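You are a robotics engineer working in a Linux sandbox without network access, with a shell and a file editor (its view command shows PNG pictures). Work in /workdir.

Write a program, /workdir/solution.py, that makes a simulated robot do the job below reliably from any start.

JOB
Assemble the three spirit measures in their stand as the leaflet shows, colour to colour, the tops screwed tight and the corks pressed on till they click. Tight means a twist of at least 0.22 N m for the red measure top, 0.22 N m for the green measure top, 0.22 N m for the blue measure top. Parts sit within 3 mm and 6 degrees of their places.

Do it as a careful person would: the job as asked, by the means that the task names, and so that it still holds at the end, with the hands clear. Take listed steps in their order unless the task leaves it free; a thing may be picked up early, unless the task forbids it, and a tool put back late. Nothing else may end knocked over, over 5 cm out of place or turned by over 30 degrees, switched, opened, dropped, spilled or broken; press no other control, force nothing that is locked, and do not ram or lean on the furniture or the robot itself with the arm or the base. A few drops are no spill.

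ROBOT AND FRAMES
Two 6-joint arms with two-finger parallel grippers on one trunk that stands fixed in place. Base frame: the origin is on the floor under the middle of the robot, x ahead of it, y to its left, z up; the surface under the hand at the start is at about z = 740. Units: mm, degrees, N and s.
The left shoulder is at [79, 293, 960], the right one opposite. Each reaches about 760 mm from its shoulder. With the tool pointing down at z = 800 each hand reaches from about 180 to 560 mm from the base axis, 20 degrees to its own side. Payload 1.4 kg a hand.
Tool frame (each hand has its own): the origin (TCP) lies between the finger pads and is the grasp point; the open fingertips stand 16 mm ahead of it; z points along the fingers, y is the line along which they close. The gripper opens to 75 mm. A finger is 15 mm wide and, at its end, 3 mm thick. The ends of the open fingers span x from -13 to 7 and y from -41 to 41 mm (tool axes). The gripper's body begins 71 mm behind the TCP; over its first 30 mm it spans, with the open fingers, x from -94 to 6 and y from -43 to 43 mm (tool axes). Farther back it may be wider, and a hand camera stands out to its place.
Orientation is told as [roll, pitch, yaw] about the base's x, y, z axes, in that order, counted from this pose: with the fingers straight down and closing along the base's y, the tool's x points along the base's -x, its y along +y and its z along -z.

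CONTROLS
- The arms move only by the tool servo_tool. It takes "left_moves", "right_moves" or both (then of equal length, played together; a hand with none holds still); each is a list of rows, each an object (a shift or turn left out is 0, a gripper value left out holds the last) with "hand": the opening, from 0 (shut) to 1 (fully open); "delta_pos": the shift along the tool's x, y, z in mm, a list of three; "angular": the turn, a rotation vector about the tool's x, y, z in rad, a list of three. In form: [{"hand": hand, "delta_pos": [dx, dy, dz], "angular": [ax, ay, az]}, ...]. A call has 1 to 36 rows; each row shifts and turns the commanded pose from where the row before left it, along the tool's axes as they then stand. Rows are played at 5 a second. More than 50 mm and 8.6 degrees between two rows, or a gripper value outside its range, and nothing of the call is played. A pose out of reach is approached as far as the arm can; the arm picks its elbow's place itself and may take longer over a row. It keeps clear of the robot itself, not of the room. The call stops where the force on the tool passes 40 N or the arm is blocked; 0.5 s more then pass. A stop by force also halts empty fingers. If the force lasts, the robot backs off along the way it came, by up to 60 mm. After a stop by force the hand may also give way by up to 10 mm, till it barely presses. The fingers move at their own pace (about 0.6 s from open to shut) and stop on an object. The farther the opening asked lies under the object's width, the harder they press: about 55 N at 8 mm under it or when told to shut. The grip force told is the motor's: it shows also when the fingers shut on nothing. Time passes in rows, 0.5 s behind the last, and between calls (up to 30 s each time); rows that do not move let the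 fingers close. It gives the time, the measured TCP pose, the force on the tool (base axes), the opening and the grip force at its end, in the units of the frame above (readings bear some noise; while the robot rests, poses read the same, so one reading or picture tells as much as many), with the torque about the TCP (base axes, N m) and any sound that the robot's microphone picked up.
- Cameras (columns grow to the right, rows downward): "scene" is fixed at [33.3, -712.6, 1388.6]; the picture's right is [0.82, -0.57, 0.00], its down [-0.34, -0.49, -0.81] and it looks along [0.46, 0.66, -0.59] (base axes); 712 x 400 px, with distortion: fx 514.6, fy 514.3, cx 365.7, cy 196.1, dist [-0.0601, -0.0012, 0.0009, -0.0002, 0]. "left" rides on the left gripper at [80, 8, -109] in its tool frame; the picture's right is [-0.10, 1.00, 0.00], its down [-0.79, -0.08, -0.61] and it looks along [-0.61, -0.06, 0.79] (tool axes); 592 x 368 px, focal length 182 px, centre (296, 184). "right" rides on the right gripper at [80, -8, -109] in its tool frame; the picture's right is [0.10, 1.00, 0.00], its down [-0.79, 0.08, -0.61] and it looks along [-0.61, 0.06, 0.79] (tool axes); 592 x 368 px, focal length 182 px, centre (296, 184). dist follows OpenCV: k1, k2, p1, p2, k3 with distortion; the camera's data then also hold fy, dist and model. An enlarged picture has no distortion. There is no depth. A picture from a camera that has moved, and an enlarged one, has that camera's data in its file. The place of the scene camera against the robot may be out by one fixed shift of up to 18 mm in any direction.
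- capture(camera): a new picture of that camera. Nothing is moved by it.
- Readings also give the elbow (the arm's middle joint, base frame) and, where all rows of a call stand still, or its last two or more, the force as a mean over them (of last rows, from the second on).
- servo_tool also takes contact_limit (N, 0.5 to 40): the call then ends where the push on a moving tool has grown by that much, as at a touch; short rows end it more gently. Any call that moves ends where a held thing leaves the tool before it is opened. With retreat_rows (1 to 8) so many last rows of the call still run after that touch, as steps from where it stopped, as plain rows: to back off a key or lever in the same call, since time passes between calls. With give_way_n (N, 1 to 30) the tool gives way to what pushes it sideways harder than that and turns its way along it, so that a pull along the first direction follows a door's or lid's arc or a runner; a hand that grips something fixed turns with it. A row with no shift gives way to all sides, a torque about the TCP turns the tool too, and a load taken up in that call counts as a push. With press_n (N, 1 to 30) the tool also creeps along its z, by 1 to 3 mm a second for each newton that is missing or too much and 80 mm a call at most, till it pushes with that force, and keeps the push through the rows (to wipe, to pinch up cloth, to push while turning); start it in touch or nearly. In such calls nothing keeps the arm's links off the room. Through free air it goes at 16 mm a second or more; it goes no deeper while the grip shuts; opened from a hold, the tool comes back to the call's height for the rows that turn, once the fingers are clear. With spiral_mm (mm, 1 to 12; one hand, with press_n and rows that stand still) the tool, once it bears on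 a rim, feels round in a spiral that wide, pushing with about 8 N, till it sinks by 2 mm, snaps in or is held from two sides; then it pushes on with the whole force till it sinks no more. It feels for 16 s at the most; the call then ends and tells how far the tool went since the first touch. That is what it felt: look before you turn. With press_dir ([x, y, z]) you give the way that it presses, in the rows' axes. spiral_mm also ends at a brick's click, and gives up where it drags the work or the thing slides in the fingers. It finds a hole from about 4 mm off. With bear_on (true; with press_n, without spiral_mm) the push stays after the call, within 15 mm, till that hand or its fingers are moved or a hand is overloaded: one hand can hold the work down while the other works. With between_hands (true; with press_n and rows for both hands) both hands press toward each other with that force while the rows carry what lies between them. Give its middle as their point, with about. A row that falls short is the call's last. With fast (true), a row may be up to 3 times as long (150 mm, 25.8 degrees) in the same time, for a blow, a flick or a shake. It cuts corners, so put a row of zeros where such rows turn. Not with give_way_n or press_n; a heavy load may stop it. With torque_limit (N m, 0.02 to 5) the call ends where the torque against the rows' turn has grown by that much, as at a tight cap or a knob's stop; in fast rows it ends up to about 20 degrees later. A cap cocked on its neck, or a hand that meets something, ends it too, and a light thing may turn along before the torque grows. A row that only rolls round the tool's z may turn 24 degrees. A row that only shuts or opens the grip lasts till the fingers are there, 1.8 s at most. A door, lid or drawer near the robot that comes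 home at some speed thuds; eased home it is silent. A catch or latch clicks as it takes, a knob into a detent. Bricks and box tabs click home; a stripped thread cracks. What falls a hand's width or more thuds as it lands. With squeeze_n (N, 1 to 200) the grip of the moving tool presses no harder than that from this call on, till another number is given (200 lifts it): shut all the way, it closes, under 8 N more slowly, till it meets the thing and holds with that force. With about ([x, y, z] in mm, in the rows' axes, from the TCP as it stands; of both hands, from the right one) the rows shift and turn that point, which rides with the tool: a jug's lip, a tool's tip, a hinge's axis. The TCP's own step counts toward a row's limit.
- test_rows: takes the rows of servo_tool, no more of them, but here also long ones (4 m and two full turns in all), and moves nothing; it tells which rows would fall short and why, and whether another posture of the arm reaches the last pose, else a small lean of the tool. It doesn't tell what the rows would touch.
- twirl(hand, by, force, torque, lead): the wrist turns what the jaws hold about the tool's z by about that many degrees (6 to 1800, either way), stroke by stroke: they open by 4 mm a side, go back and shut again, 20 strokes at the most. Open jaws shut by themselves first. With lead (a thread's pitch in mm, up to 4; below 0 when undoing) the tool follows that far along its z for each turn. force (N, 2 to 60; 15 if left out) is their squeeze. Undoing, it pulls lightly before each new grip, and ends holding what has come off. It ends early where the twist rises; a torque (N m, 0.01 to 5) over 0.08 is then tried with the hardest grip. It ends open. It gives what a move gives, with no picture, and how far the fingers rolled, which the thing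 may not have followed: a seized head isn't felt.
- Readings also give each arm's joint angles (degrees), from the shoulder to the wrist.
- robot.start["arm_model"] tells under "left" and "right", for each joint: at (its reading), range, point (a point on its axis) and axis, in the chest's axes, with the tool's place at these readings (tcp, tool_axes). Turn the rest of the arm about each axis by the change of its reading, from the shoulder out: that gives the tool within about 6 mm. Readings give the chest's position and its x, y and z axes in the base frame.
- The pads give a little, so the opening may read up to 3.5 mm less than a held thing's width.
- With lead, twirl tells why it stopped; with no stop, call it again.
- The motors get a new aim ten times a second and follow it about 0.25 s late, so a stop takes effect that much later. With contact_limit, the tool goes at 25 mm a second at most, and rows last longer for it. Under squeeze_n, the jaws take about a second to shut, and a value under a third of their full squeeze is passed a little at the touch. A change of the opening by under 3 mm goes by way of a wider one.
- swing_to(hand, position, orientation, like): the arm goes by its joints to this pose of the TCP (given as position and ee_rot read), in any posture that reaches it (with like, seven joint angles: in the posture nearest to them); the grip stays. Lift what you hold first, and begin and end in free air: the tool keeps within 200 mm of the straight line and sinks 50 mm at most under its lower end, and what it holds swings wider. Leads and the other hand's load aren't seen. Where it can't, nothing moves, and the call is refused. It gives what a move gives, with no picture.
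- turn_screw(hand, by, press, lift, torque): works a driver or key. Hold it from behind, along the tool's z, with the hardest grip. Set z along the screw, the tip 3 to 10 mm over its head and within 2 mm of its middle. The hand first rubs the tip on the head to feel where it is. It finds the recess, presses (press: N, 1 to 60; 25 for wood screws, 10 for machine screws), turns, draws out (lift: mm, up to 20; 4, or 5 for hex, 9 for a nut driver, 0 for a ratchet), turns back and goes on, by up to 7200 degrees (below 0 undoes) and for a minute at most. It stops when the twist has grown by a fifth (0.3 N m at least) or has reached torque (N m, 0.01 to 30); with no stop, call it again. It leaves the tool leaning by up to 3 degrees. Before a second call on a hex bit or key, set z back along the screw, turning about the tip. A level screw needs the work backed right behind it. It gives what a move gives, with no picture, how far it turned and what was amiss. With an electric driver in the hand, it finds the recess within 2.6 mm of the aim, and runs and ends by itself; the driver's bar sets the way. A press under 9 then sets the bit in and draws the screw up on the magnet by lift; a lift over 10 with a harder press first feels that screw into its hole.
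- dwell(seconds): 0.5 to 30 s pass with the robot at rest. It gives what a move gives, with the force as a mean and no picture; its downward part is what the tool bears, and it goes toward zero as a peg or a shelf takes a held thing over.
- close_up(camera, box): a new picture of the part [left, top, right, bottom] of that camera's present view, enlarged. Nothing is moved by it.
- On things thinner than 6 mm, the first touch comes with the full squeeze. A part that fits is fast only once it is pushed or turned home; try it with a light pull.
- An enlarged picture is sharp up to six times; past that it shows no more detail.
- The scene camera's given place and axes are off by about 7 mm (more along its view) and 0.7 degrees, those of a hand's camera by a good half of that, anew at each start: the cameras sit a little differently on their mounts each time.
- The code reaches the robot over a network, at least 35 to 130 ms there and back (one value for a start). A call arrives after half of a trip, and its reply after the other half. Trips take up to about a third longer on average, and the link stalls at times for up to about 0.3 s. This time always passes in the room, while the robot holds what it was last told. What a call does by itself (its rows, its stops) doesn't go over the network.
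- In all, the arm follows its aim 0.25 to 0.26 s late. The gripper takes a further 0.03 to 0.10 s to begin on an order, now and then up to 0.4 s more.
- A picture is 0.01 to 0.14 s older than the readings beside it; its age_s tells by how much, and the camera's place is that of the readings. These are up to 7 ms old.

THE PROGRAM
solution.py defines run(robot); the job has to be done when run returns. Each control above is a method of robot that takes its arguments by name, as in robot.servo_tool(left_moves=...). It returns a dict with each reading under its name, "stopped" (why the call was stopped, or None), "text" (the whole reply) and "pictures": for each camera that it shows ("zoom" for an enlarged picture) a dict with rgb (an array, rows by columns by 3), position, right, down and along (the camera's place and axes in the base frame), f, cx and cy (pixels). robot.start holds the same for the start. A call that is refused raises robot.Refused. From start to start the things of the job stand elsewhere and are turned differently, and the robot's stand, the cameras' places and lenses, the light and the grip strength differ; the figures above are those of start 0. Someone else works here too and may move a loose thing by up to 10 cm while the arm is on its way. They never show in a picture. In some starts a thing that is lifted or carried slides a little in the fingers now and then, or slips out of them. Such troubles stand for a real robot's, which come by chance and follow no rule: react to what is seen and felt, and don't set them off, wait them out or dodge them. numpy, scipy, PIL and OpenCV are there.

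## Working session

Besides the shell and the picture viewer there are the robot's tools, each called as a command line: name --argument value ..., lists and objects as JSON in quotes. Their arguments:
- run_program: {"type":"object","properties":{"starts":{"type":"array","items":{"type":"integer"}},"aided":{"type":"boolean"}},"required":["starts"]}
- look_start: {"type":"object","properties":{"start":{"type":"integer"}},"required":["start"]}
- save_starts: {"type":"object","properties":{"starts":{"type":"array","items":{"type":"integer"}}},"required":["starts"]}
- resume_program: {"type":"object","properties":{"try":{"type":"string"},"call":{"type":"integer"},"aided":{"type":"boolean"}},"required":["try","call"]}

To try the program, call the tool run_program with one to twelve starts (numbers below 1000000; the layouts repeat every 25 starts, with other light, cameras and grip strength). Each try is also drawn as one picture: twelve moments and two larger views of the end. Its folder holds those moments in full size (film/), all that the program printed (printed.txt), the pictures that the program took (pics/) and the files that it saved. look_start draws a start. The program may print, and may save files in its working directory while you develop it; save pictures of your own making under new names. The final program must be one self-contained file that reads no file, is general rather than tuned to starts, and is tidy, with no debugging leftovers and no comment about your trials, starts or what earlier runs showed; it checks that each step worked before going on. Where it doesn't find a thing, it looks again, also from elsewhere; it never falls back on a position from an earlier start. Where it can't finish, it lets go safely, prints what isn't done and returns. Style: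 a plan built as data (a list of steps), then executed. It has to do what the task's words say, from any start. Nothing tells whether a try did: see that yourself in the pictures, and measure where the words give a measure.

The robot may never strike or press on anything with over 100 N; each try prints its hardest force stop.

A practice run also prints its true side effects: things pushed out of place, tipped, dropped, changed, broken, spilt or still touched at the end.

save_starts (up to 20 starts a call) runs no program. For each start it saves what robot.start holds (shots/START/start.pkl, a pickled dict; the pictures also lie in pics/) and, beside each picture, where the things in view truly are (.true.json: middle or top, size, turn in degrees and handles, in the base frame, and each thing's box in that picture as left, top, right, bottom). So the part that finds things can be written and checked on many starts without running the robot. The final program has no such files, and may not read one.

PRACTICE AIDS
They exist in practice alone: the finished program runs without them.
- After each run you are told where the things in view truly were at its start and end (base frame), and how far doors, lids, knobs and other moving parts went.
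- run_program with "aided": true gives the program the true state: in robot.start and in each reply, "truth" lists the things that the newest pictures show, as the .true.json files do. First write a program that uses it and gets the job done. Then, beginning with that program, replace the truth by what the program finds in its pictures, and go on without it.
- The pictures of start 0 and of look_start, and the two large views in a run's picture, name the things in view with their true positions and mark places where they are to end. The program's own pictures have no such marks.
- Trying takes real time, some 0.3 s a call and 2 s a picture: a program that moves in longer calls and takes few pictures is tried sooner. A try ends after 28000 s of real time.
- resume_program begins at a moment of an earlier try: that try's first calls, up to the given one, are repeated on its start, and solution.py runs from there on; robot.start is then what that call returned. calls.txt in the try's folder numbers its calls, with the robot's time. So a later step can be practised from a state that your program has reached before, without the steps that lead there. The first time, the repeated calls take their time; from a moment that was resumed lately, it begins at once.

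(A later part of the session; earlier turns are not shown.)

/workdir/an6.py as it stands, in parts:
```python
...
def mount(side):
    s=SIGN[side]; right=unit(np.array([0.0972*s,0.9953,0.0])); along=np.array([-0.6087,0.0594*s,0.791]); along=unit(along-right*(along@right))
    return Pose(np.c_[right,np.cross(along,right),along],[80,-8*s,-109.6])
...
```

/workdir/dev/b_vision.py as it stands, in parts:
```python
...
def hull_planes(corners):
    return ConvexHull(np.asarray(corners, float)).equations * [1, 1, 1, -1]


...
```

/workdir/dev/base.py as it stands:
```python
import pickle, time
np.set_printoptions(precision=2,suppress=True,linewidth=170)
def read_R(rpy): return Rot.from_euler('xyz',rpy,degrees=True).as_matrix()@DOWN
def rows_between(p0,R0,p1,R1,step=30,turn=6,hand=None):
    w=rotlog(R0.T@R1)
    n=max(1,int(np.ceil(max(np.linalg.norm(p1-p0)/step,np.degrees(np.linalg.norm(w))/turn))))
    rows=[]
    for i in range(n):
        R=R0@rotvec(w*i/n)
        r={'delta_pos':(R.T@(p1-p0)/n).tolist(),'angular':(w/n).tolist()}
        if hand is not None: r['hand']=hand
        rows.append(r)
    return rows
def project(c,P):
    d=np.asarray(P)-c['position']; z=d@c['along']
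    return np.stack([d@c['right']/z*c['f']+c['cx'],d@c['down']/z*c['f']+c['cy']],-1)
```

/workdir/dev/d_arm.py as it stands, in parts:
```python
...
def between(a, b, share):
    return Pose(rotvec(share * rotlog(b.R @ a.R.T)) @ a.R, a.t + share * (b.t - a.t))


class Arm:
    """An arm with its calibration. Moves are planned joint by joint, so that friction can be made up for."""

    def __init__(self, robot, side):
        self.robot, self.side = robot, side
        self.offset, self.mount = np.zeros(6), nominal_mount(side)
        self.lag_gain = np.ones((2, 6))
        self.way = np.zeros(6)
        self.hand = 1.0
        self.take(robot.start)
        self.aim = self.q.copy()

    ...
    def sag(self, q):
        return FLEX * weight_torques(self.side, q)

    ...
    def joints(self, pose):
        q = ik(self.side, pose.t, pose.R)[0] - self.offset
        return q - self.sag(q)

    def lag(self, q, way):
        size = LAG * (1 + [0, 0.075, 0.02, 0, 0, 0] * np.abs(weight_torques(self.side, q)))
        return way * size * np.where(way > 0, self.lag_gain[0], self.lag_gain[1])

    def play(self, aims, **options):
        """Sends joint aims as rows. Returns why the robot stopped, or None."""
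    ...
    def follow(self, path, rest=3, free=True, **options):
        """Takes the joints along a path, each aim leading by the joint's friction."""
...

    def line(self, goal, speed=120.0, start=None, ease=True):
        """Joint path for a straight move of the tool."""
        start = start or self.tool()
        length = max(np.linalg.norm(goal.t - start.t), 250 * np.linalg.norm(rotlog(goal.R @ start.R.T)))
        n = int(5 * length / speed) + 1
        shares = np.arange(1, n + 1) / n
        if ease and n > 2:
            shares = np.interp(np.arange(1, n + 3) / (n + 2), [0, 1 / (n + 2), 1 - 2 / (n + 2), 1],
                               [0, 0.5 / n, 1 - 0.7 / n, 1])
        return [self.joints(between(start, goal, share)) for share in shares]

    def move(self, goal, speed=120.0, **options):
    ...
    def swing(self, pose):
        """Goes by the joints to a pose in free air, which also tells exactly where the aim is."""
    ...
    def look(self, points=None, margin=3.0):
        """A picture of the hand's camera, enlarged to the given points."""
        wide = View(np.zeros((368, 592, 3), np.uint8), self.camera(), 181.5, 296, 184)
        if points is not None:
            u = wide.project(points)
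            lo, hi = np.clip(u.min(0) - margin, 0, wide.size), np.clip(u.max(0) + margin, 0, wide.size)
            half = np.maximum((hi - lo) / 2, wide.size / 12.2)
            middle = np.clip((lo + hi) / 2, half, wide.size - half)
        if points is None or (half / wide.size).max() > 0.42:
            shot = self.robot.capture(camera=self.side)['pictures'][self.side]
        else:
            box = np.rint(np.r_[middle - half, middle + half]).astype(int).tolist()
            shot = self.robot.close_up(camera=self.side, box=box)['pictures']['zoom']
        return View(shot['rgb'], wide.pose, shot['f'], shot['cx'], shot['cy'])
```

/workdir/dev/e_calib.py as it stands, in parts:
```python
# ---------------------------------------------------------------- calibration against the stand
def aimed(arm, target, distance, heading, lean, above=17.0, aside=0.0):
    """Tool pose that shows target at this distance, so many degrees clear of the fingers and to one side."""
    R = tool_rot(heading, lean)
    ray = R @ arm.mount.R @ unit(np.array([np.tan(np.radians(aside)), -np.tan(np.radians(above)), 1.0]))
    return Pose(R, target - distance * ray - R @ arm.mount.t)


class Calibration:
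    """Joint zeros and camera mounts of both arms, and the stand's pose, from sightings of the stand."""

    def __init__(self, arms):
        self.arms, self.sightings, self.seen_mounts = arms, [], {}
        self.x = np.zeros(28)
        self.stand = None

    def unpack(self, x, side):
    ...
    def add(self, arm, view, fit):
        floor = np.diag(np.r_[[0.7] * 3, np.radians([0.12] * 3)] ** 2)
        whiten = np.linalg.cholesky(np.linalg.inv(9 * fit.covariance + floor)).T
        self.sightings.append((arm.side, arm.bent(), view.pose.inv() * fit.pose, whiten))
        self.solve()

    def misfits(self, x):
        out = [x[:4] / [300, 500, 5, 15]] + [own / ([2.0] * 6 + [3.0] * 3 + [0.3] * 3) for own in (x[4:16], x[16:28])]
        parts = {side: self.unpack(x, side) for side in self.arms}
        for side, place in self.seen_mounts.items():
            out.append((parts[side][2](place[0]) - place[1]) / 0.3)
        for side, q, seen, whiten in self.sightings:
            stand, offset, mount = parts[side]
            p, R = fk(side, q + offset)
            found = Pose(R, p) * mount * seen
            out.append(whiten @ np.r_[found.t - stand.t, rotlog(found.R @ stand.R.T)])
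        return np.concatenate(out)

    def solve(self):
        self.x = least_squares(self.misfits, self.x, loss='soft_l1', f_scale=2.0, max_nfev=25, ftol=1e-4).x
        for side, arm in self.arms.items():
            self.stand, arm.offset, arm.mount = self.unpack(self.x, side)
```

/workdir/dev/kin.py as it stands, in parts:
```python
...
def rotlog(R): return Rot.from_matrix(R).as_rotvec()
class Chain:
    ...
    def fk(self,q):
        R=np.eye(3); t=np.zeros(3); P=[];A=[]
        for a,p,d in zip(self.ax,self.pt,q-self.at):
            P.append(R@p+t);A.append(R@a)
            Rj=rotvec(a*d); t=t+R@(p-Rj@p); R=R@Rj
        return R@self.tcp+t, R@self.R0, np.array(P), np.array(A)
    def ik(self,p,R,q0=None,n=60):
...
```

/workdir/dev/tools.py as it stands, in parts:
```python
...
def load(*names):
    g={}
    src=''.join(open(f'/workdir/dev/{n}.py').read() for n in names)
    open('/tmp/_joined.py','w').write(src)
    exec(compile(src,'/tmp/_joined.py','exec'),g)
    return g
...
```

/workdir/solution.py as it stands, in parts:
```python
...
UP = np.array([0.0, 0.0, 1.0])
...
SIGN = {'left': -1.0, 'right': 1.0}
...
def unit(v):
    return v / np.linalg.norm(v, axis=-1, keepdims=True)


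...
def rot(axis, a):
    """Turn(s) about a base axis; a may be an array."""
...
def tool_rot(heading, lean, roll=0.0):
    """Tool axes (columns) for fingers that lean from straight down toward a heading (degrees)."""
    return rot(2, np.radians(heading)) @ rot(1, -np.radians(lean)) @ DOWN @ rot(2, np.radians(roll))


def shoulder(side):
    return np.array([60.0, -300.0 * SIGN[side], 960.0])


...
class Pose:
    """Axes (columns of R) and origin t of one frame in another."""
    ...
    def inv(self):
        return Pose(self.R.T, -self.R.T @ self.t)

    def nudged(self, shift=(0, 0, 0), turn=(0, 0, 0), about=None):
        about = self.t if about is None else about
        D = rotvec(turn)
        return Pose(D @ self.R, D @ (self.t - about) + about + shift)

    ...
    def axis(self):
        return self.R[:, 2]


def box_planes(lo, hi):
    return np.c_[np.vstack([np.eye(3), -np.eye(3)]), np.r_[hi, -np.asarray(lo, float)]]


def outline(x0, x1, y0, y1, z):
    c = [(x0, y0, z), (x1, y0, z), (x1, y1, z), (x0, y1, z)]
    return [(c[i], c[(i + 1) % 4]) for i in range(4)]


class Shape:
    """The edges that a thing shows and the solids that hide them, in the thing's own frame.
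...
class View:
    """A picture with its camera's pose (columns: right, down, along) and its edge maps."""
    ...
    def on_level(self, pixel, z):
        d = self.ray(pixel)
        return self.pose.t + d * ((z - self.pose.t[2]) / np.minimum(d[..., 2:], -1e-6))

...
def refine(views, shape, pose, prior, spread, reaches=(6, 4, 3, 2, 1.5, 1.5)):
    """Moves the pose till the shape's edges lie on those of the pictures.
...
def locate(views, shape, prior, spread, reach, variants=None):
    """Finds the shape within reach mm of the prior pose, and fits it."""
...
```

View /workdir/pics/m.png

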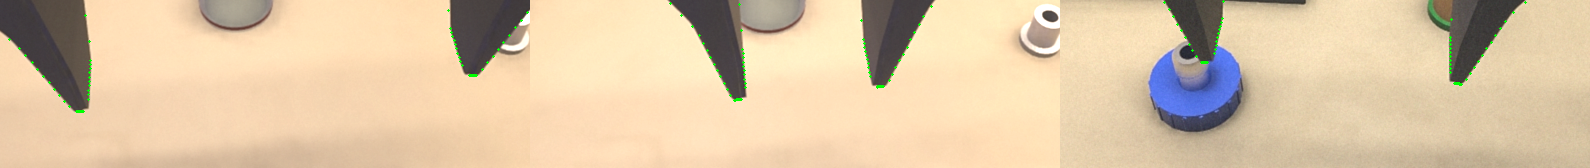

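```bash
cd /workdir && cat > dev/c_shapes.py <<'E'


# ---------------------------------------------------------------- the things
COLOURS = ('red', 'green', 'blue')
KINDS = ('body', 'spool', 'glass', 'top', 'cork')
GLASS = {'red': 36.0, 'green': 49.0, 'blue': 68.0}      # heights of the sight glasses
CUP, BOSS, ROD_OVER, DISC = 39.7, 45.0, 47.0, 14.0      # heights on a body; the rod's is added to its glass's
PITCH, FLOOR, RIM = 95.0, 6.5, 17.5                     # the stand's pockets
LABEL = np.array([-37.0, 0.0, 7.0])
SHEET = np.array([222.0, 298.0, np.radians(30.0)])      # the leaflet's half width, length and lean


def block(half_x, half_y, z0, z1):
    return np.array([[x, y, z] for x in (-half_x, half_x) for y in (-half_y, half_y) for z in (z0, z1)], float)


def stand_shape(detail):
    lines = outline(-52, 35.2, -140, 140, FLOOR)
    hulls = [box_planes([-52, -140, -0.5], [35.2, 140, FLOOR])]
    if detail:
        lines += outline(-52, 35.2, -140, 140, -0.5)
    for y in (-PITCH, 0, PITCH):
        lines += outline(-48.05, -25.95, y - 30.1, y + 30.1, LABEL[2])
        if detail:
            lines += outline(-21.75, 21.75, y - 34.8, y + 34.8, RIM) + outline(-21.75, 21.75, y - 34.8, y + 34.8, FLOOR)
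            lines += outline(-15.75, 15.75, y - 28.8, y + 28.8, FLOOR) + outline(-17.2, 17.2, y - 30.2, y + 30.2, RIM)
        for x0, x1, y0, y1 in ((-21.75, -17.2, -34.8, 34.8), (17.2, 21.75, -34.8, 34.8),
                               (-21.75, 21.75, -34.8, -30.2), (-21.75, 21.75, 30.2, 34.8)):
            hulls.append(box_planes([x0, y + y0, FLOOR], [x1, y + y1, RIM]))
    return Shape(lines=lines, hulls=hulls)


def part_shape(kind, colour, foot=True):
    h = GLASS.get(colour)
    if kind == 'body':
        tip = h + ROD_OVER
        cones = [(21, 26.1, 21, CUP), (16.45, CUP, 16.45, 42.3), (3.85, BOSS, 3.85, tip - 1),
                 (6.4, 5, 6.4, 26.1), (16.45, 42.3, 14.8, BOSS), (3.85, tip - 1, 3, tip)]
        lines = [((-23, y, 5), (23, y, 5)) for y in (-14.7, 14.7)] + [((x, -10, 5), (x, 10, 5)) for x in (-27.7, 27.7)]
        return Shape(cones, [(21, CUP), (16.45, CUP), (14.8, BOSS), (3, tip), (3.85, tip - 10.1)], lines * foot,
                     [box_planes([-27.7, -14.7, 0], [27.7, 14.7, 5])] * foot, cones[:3], [(21, 26.1, 1)], colour)
    if kind == 'spool':
        return Shape([(10.5, 0, 10.5, 4), (7.5, 4, 7.5, 21)], [(10.5, 0), (10.5, 4), (7.5, 4), (7.5, 21), (4.25, 21)])
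    if kind == 'glass':
        bands = [(20.25, 2, 1), (20.25, 4.9, -1), (20.25, h - 4.9, 1), (20.25, h - 2, -1)]
        return Shape([(20, 0, 20, h)], [(20, h), (17.7, h)], bands=bands, colour=colour)
    if kind == 'top':
        cones = [(8, DISC, 8, 32), (21.5, 0, 21.5, DISC), (8, 32, 6.8, 34)]
        return Shape(cones, [(21.5, DISC), (6.8, 34), (4.25, 34)], sides=cones[:1], bands=[(21.5, 0, 1)], colour=colour)
    return Shape([(15.5, 0, 15.5, 5), (13.2, 5, 11.5, 28)], [(15.5, 5), (11.5, 28), (8.4, 28)],
                 bands=[(15.5, 0, 1), (13.2, 5, -1)], colour=colour)


def finger_section(z):
    """How far back a finger reaches along the tool's x at this z, and how thick it is there."""
    return np.interp(z, [-64, -56, -50, -37, 0, 16], [-100, -100, -77, -52, -19, -6.5]), \
        np.interp(z, [-64, -40, -9, 16], [30, 21, 6.8, 2.8])


def hand_shape(gap):
    """The fingers' outlines as the hand's camera sees them, and the solids of the hand."""
    lines, hulls = [], [box_planes([-100, -43, -95], [7, 43, -64])]
    for s in (1, -1):
        inner = [(5, 0, 16), (-5.9, 0, 16), (-38.9, 0, -30)]
        outer = [(7, 0.8, 16), (7, 2.5, 16), (7, 2.8, 15), (7, 6.8, -8.8), (5.2, 21, -40)]
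        for run in (inner, outer[:2], outer[2:]):
            run = [(x, s * (gap / 2 + y), z) for x, y, z in run]
            lines += list(zip(run, run[1:]))
        for levels in ((16, -9), (-9, -37), (-37, -64)):
            hulls.append(hull_planes([(x, s * (gap / 2 + y), z) for z in levels for back, thick in [finger_section(z)]
                                      for x, y in ((back, 0), (back, 0.4 * thick), (7, 0), (7, thick))]))
    return Shape(lines=lines), Shape(hulls=hulls)


def hand_points(side, gap):
    """Balls (x, y, z, radius) that make up the hand, in the tool's frame."""
    balls = []
    for z in (16, 9, 0, -10, -21, -33, -46, -57):
        back, thick = finger_section(z)
        for x in np.linspace(back, 7, int((7 - back) / (7 if z > -15 else 14)) + 2):
            balls += [(x, s * (gap / 2 + y), z, 0 if z > -15 else 2) for s in (1, -1) for y in (0, thick)]
    balls += [(x, y, -80, 20) for x in (-84, -58, -33, -8) for y in (-28, 0, 28)]
    balls += [(-44, 0, z, 36) for z in (-110, -140)] + [(-44, 0, -170, 62)]
    balls += [(x, -8 * SIGN[side], -123, 9) for x in range(-5, 70, 12)] + [(87, -8 * SIGN[side], -119, 21)]
    return np.array(balls, float)


STAND, STAND_OUTLINE = stand_shape(True), stand_shape(False)
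STAND_BLOCK = block(50, 145, 0, RIM) + [-9, 0, 0]
SHEET_CORNERS = np.array([(k * np.sin(SHEET[2]), s * SHEET[0], k * np.cos(SHEET[2]))
                          for k, s in ((0, 1), (0, -1), (SHEET[1], -1), (SHEET[1], 1))])
LEAFLET = Shape(lines=list(zip(SHEET_CORNERS, np.roll(SHEET_CORNERS, 1, 0))))


class Part:
    """A part and what is known of it: its pose (origin in the middle of its underside) and where it is."""

    def __init__(self, kind, colour):
        self.kind, self.colour = kind, colour
        self.shape = part_shape(kind, None if kind == 'spool' else colour)
        self.height = max(cone[3] for cone in self.shape.cones)
        self.radius = 31.0 if kind == 'body' else max(cone[0] for cone in self.shape.cones)
        self.pose, self.place = None, 'unknown'

    def __str__(self):
        return f'spool for the {self.colour} measure' if self.kind == 'spool' else f'{self.colour} {self.kind}'

    def block(self):
        return block(self.radius, self.radius, 0, self.height)

    def solids(self):
        """Cylinders (radius, from, to) that hold the part."""
        if self.kind == 'body':
            return [(31, 0, 5), (21, 5, BOSS), (4, BOSS, self.height)]
        return [(max(r0, r1), z0, z1) for r0, z0, r1, z1 in self.shape.cones]

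    def balls(self):
        """Balls (x, y, z, radius) over the part's surface, in its own frame."""
        angles = np.arange(8) * np.pi / 4
        return np.array([(r * np.cos(a), r * np.sin(a), z, 1) for r, z0, z1 in self.solids()
                         for z in np.linspace(z0, z1, int((z1 - z0) / 20) + 2) for a in angles])


def colour_masks(rgb):
    """Where a picture is clearly red, green or blue."""
    hsv = cv2.cvtColor(cv2.GaussianBlur(rgb, (0, 0), 0.8), cv2.COLOR_RGB2HSV)
    hue, full, lit = 2 * hsv[..., 0].astype(int), hsv[..., 1], hsv[..., 2] > 28
    return {'red': lit & (full > 120) & ((hue < 14) | (hue > 335)),
            'green': lit & (full > 75) & (hue > 85) & (hue < 170),
            'blue': lit & (full > 100) & (hue > 205) & (hue < 262)}


def find_labels(view, table):
    """The stand's rough pose from its three labels, and the labels' colours from left to right."""
    blobs = []
    for colour, mask in colour_masks(view.rgb).items():
        mask = cv2.morphologyEx(mask.astype(np.uint8), cv2.MORPH_CLOSE, np.ones((3, 3), np.uint8))
        for contour in cv2.findContours(mask, cv2.RETR_EXTERNAL, cv2.CHAIN_APPROX_SIMPLE)[0]:
            if len(contour) >= 4:
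                flat = view.on_level(cv2.convexHull(contour)[:, 0], table + LABEL[2])[:, :2].astype(np.float32)
                middle, sides, _ = cv2.minAreaRect(flat)
                if 35 < max(sides) < 85 and 12 < min(sides) < 34:
                    blobs.append((colour, np.array(middle)))
    best, least = None, 25.0
    for trio in itertools.permutations(blobs, 3):
        colours, (a, b, c) = zip(*trio)
        along = a - c
        misfit = np.linalg.norm(a + c - 2 * b) + 0.5 * abs(np.linalg.norm(along) - 2 * PITCH)
        if len(set(colours)) == 3 and along[1] > abs(along[0]) and misfit < least:
            R = rot(2, np.arctan2(-along[0], along[1]))
            pose = Pose(R, np.r_[b, table + LABEL[2]] - R @ LABEL)
            farther = 2 * PITCH / np.linalg.norm(along) - 1
            best, least = (pose.nudged(farther * (pose.t - view.pose.t)), colours), misfit
    return best
E
cat > dev/e_room.py <<'E'


# ---------------------------------------------------------------- the room: what is where, and ways through it
TABLE = 740.0
PLINTH = (Pose(t=[0, 0, 700]), np.array([160.0, 440.0, 195.0]))
WORK_AREA = np.array([[190.0, -660.0], [860.0, 660.0]])


class Stuck(Exception):
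    """A step could not be done this way."""


def bearing(side, point):
    """The heading from an arm's shoulder to a point, in degrees."""
    d = point - shoulder(side)
    return np.degrees(np.arctan2(d[..., 1], d[..., 0]))


def stacked(poses):
    return np.array([pose.R for pose in poses]), np.array([pose.t for pose in poses])


class Obstacles:
    """Upright cylinders (x, y, radius, top) and boxes (pose, half sizes) on the table."""

    def __init__(self, cylinders, boxes):
        self.cylinders, self.boxes = np.array(cylinders, float).reshape(-1, 4), list(boxes)

    def distance(self, points):
        x, y, z = np.moveaxis(points, -1, 0)
        nearest = np.full(x.shape, 1e3)
        for cx, cy, r, top in self.cylinders:
            out, above = np.hypot(x - cx, y - cy) - r, z - top
            nearest = np.minimum(nearest, np.where((out > 0) & (above > 0), np.hypot(out, above), np.maximum(out, above)))
        for pose, half in self.boxes:
            d = np.abs((points - pose.t) @ pose.R) - half
            nearest = np.minimum(nearest, np.linalg.norm(np.maximum(d, 0), axis=-1) + np.minimum(d.max(-1), 0))
        return nearest

    def clearance(self, balls, R, t):
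        """For each pose the least distance of the balls from the obstacles; bare points may go close to the table."""
        points = np.einsum('nij,kj->nki', R, balls[:, :3]) + t[:, None]
        over_table = points[..., 2] - TABLE + 20 * (balls[:, 3] <= 1) * (points[..., 2] > TABLE - 2)
        return (np.minimum(self.distance(points), over_table) - balls[:, 3]).min(1)


class Room:
    """The stand, the leaflet and the parts, as far as they have been seen."""

    def __init__(self):
        self.stand, self.labels, self.leaflet = None, COLOURS, None
        self.parts = {(kind, colour): Part(kind, colour) for kind in KINDS for colour in COLOURS}
        self.surveyed = False

    def pocket(self, colour):
        return self.stand * Pose(rot(2, np.pi / 2), [0, PITCH * (1 - self.labels.index(colour)), FLOOR])

    def placed(self, without=()):
        return [part for part in self.parts.values() if part.place in ('table', 'stand') and part not in without]

    def obstacles(self, without=(), finished=False):
        """What is in the way; with finished, as if the three measures were complete."""
        boxes, cylinders = [PLINTH], []
        if not self.surveyed:
            boxes.append((Pose(t=[600, 0, TABLE]), np.array([400.0, 900.0, 118.0])))
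        leaflet = self.leaflet or Pose(t=[660, 0, TABLE])
        slope = Pose(rot(1, SHEET[2]), [0, 0, 0]) * Pose(t=[60, 0, SHEET[1] / 2])
        boxes.append((leaflet * slope, np.array([60, SHEET[0] if self.leaflet else 500, SHEET[1] / 2])))
        if self.stand:
            boxes.append((self.stand * Pose(t=[-8.4, 0, 0]), np.array([44, 162, FLOOR])))
            boxes.append((self.stand, np.array([21.75, PITCH + 34.8, RIM])))
        for part in self.placed(without):
            for r, z0, z1 in part.solids():
                ends = part.pose([[0, 0, z] for z in np.linspace(z0, z1, 1 + int((z1 - z0) * (1 - part.pose.axis[2] ** 2) / 8))])
                top = part.pose([[0, 0, z0], [0, 0, z1]])[:, 2].max() + r * np.hypot(*part.pose.axis[:2])
                cylinders += [(x, y, r, top) for x, y, _ in ends]
        for colour in COLOURS if finished else ():
            x, y, z = self.pocket(colour).t + [0, 0, CUP + GLASS[colour] + DISC]
            cylinders += [(x, y, 22, z), (x, y, 14, z + 28)]
        return Obstacles(cylinders, boxes)

    def screens(self, without=()):
        opaque = [(part.shape, part.pose) for part in self.placed(without) if part.kind != 'glass']
        return opaque + ([(STAND, self.stand)] if self.stand else [])


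def raised(arm, pose, level):
    """The pose lifted to a level, and drawn in or leaned as far as the arm's reach asks for."""
    pose = pose.nudged(UP * max(level - pose.t[2], 0))
    inward = unit((shoulder(arm.side) - pose.t) * [1, 1, 0])
    for k in range(14):
        for lean in (0, 1):
            option = pose.nudged(inward * 10 * k, np.cross(UP, inward) * np.radians(2.0 * k * lean))
            if arm.reaches(option.R, option.t):
                return option
    return None


def route(arm, goal, obstacles):
    """A joint path from where the arm is to a pose, up and over whatever lies between; None if there is none."""
    start, balls = arm.tool(), arm.balls()
    ends = obstacles.clearance(balls, *stacked([start, goal]))
    best, best_margin = None, -4.0
    for level in [0, *np.arange(min(start.t[2], goal.t[2]) + 25, 1080, 25)]:
        a, b = raised(arm, start, level), raised(arm, goal, level)
        if a is None or b is None:
            continue
        qa, qb = arm.joints(a), arm.joints(b)
        n = int(max(np.linalg.norm(b.t - a.t) / 34, np.degrees(np.abs(qb - qa).max()) / 6)) + 1
        across = [qa + (qb - qa) * share for share in eased(n)]
        path = (arm.line(a, 150, start) if a.t[2] > start.t[2] + 1 else []) + across
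        path += arm.line(goal, 150, b) if b.t[2] > goal.t[2] + 1 else []
        checked = np.vstack([path, (np.array(path) + np.vstack([arm.joints(start), *path[:-1]])) / 2])
        R, t = stacked([arm.pose_at(q) for q in checked])
        from_ends = [np.linalg.norm((t - end.t)[:, :2], axis=1) for end in (start, goal)]
        needed = np.minimum(24, np.minimum(*(clear - 2 + 0.3 * far for clear, far in zip(ends, from_ends))))
        margin = (obstacles.clearance(balls, R, t) - needed).min()
        if margin > best_margin and arm.reaches(R, t, 0).all():
            best, best_margin = path, margin
        if best_margin >= 0:
            break
    return best


def vantages(arm, target, obstacles, distances, leans=(2, 14, 27, 40), turns=(0, -25, 25, -50, 50), above=(14, 25)):
    """Tool poses in free air from which the hand's camera shows the target clear of the fingers."""
    poses = []
    for distance, lean, turn, angle in itertools.product(distances, leans, turns, above):
        R = tool_rot(bearing(arm.side, target) + turn, lean)
        ray = R @ arm.mount.R @ [0, -np.sin(np.radians(angle)), np.cos(np.radians(angle))]
        poses.append(Pose(R, target - distance * ray - R @ arm.mount.t))
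    R, t = stacked(poses)
    good = np.flatnonzero(arm.reaches(R, t, 10))
    return [poses[i] for i in good[obstacles.clearance(arm.balls(), R[good], t[good]) > 22]]
E
python3 - <<'E'
s=open('/workdir/dev/d_arm.py').read()
s=s.replace('''class Arm:
''','''def eased(n):
    """Shares of a move of about n rows that begins and ends gently."""
    if n <= 2:
        return np.arange(1, n + 1) / n
    return np.interp(np.arange(1, n + 3), [0, 1, n, n + 2], [0, 0.5 / n, 1 - 0.7 / n, 1])


class Arm:
''')
s=s.replace('''        n = int(5 * length / speed) + 1
        shares = np.arange(1, n + 1) / n
        if ease and n > 2:
            shares = np.interp(np.arange(1, n + 3) / (n + 2), [0, 1 / (n + 2), 1 - 2 / (n + 2), 1],
                               [0, 0.5 / n, 1 - 0.7 / n, 1])
        return [self.joints(between(start, goal, share)) for share in shares]
''','''        return [self.joints(between(start, goal, share)) for share in eased(int(5 * length / speed) + 1)]
''').replace("start=None, ease=True","start=None")
s=s.replace('''        self.hand = 1.0
''','''        self.hand, self.held, self.grasp = 1.0, None, None
''')
s=s.replace('''    def lag(self, q, way):''','''    def pose_at(self, q):
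        p, R = fk(self.side, q + self.sag(q) + self.offset)
        return Pose(R, p)

    def reaches(self, R, t, slack=5.0):
        return ik(self.side, t, R)[1] > slack

    def balls(self, gap=None):
        """The hand and what it holds, as balls in the tool's frame."""
        balls = hand_points(self.side, self.gap if gap is None else gap)
        if self.held:
            own = self.held.balls()
            balls = np.vstack([balls, np.c_[self.grasp(own[:, :3]), own[:, 3]]])
        return balls

    def lag(self, q, way):''')
s=s.replace('''        return View(shot['rgb'], wide.pose, shot['f'], shot['cx'], shot['cy'])''','''        return View(shot['rgb'], wide.pose, shot['f'], shot['cx'], shot['cy'], [(hand_shape(self.gap)[1], self.tool())])''')
open('/workdir/dev/d_arm.py','w').write(s)
s=open('/workdir/dev/e_calib.py').read()
i=s.index('def aimed'); j=s.index('class Calibration')
s=s[:i]+s[j:]
s=s.replace("[2.0] * 6 + [3.0] * 3 + [0.3] * 3","[2.0] * 6 + [5.0] * 3 + [0.35] * 3")
s+='''

def parking(side):
    heading = -45.0 * SIGN[side]
    return Pose(tool_rot(heading, 12), shoulder(side) + rot(2, np.radians(heading)) @ [270, 0, 30])


def see_fingers(arm):
    """Where the hand's camera sees the point between the fingertips; None if it does not."""
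    tool, tips = arm.tool(), np.array([0.0, 0.0, 10.0])
    view = arm.look(tool(block(10, arm.gap / 2 + 10, -22, 20)))
    view.screens = []
    fit = locate(view, hand_shape(arm.gap)[0], tool, [7, 7, 7, 0.3, 0.3, 0.3], 14)
    return (view.pose.inv()(fit.pose(tips)), tips) if fit.support > 0.4 else None


def see_stand(arm, expected, reach):
    view = arm.look(expected(STAND_BLOCK), 8)
    turned = [expected.nudged(turn=view.pose.axis * np.radians(k)) for k in (0, -2, 2)]
    rough = locate(view, STAND_OUTLINE, expected, [reach] * 3 + [4] * 3, reach, turned)
    return view, refine([view], STAND, rough.pose, expected, [30] * 3 + [6] * 3)
'''
open('/workdir/dev/f_calib.py','w').write(s)
E
rm dev/e_calib.py dev/base.py dev/kin.py dev/x_arm0.py; mkdir -p old; mv an*.py e?.py k?.py lay.py cal.pkl old/
cat > dev/dbg.py <<'E'

import pickle,time
np.set_printoptions(precision=2,suppress=True,linewidth=190)
OUT=open('out.txt','w'); LOG=[]
def P(*a): print(*a,file=OUT,flush=True)
def pack(v): return dict(rgb=v.rgb,R=v.pose.R,t=v.pose.t,f=v.f,c=v.centre+0.5)
def dump(): pickle.dump(LOG,open('log.pkl','wb'))
E
cat > e6.py <<'E'

def go(arm,room,goal):
    path=route(arm,goal,room.obstacles())
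    if path is None: P('no route',goal.t); return False
    st=arm.follow(path)
    if st: P('stopped',st,goal.t); arm.swing(goal); arm.play([arm.aim]*3)
    return True
def calibrate(arms,room):
    cal=Calibration(arms)
    for a in arms.values(): a.swing(parking(a.side)); a.play([a.aim]*3)
    for a in arms.values():
        t0=time.time()
        c=np.array([545,-45,745.]) if cal.stand is None else cal.stand.t
        V=vantages(a,c,room.obstacles(),(240,290,340,400),leans=(2,14,27,40,50),turns=(0,-25,25,-50,50))
        Q=np.array([a.joints(v) for v in V]); far=np.array([v.t[2]+3*v.axis[2]*-100 for v in V])
        P(a.side,len(V))
        used=[]
        for k in range(6):
            i=int(np.argmax(far)) if not used else int(np.argmax(np.min([np.linalg.norm(Q-Q[j],axis=1) for j in used],0)))
            used.append(i)
            if not go(a,room,V[i]): continue
            if k==0:
                f=see_fingers(a); P('fingers',f and a.mount(f[0])-f[1])
                LOG.append(('fingers',a.side,a.gap,pack(a.look(a.tool()(block(10,47,-22,20)))),a.tool().R,a.tool().t))
                if f: cal.seen_mounts[a.side]=f; cal.solve()
                v=a.look(c+block(70,270,0,1)); r=find_labels(v,740.); P(r and (r[0].t,r[1])); LOG.append(('labels',pack(v)))
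                pr=r[0]
            else: pr=cal.stand
            t1=time.time(); v,F=see_stand(a,pr,22)
            P(a.side,V[i].t,np.degrees(Q[i]).round(),'sup %.2f'%F.support,F.pose.t-pr.t,np.degrees(rotlog(F.pose.R@pr.R.T)),'%.1f'%(time.time()-t1))
            if F.support>0.42: cal.add(a,v,F)
            else: LOG.append(('badstand',pack(v),pr.R,pr.t))
        go(a,room,parking(a.side))
    P(cal.x[:4],cal.x[4:16],cal.x[16:],a.reply['clock']); P(cal.misfits(cal.x)[34:].reshape(-1,6).std(0))
    room.stand=cal.stand
    return cal
def run(robot):
    arms={s:Arm(robot,s) for s in SIGN}; room=Room()
    cal=calibrate(arms,room)
    K=[]
    for a in arms.values():
        s=-SIGN[a.side]
        for (x,y,z,lean,hd),(x0,x1) in ((((290,300,975,0,0),(190,420))),((440,280,1010,14,0),(420,640)),((520,270,1020,27,0),(640,860))):
            go(a,room,Pose(tool_rot(hd,lean),[x,y*s,z]))
            for yc in (110,330,550):
                LOG.append(('tile',a.side,pack(a.look(np.array([(x0+x1)/2,yc*s,740])+block((x1-x0)/2+15,125,0,60))),a.tool().R,a.tool().t))
            LOG.append(('wide',a.side,pack(a.look()),a.tool().R,a.tool().t))
            r=a.reply; K.append((a.side,a.q,a.aim,r[a.side+'_contact_force'],r[a.side+'_wrist_torque']))
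        go(a,room,parking(a.side))
    LOG.append(('K',K)); LOG.append(('stand',cal.stand.R,cal.stand.t))
    rng=np.random.default_rng(int(abs(robot.start['left_position'][0]*100)))
    a=arms['left']; go(a,room,Pose(tool_rot(0,10),[360,300,940])); T=[]
    cur=Pose(*fk('left',a.aim)[::-1])
    while len(T)<60:
        g=Pose(tool_rot(rng.uniform(-110,110),rng.uniform(-30,50)),rng.uniform([170,-200,755],[400,600,950]))
        if not a.reaches(g.R,g.t): continue
        st=cur.inv()*g
        r=robot.test_rows(left_moves=[{'delta_pos':st.t.tolist(),'angular':rotlog(st.R).tolist()}])
        T.append((g.R,g.t,r['text']))
    LOG.append(('test',T)); dump()
E
cat > build.sh <<'E'
#!/bin/bash
cd /workdir; cat dev/[a-z]_*.py dev/dbg.py "$@" > solution.py; python3 -m pyflakes solution.py 2>/dev/null; python3 -c "import ast;ast.parse(open('/workdir/solution.py').read())"
E
chmod +x build.sh; ./build.sh e6.py; python3 - <<'E'
import sys; sys.path.insert(0,'/workdir/dev')
from tools import *
g=load('a_kin','b_vision','c_shapes','d_arm','e_room','f_calib'); globals().update(g)
class Rb: start=pickle.load(open('/workdir/shots/0/start.pkl','rb'))
a=Arm(Rb,'left'); room=Room(); print(len(a.balls()),ik('left',parking('left').t,parking('left').R),parking('left').t)
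t=time.time(); V=vantages(a,np.array([545,-130,745.]),room.obstacles(),(240,290,340,400),leans=(2,14,27,40,50)); print(len(V),time.time()-t)
for v in V[::6]:
    t=time.time(); p=route(a,v,room.obstacles()); print(v.t,p and len(p),time.time()-t)
E
```

```text
199 (array([ 0.79, -0.03,  0.23, -0.41,  0.  ,  0.  ]), np.float64(36.81885885613372)) [250.92 490.92 990.  ]
17 0.009118318557739258
[442.61 -32.15 899.26] 9 0.005818367004394531
[409.49   0.34 937.3 ] 8 0.0050165653228759766
[366.7  -76.4  955.07] 10 0.00560760498046875
```

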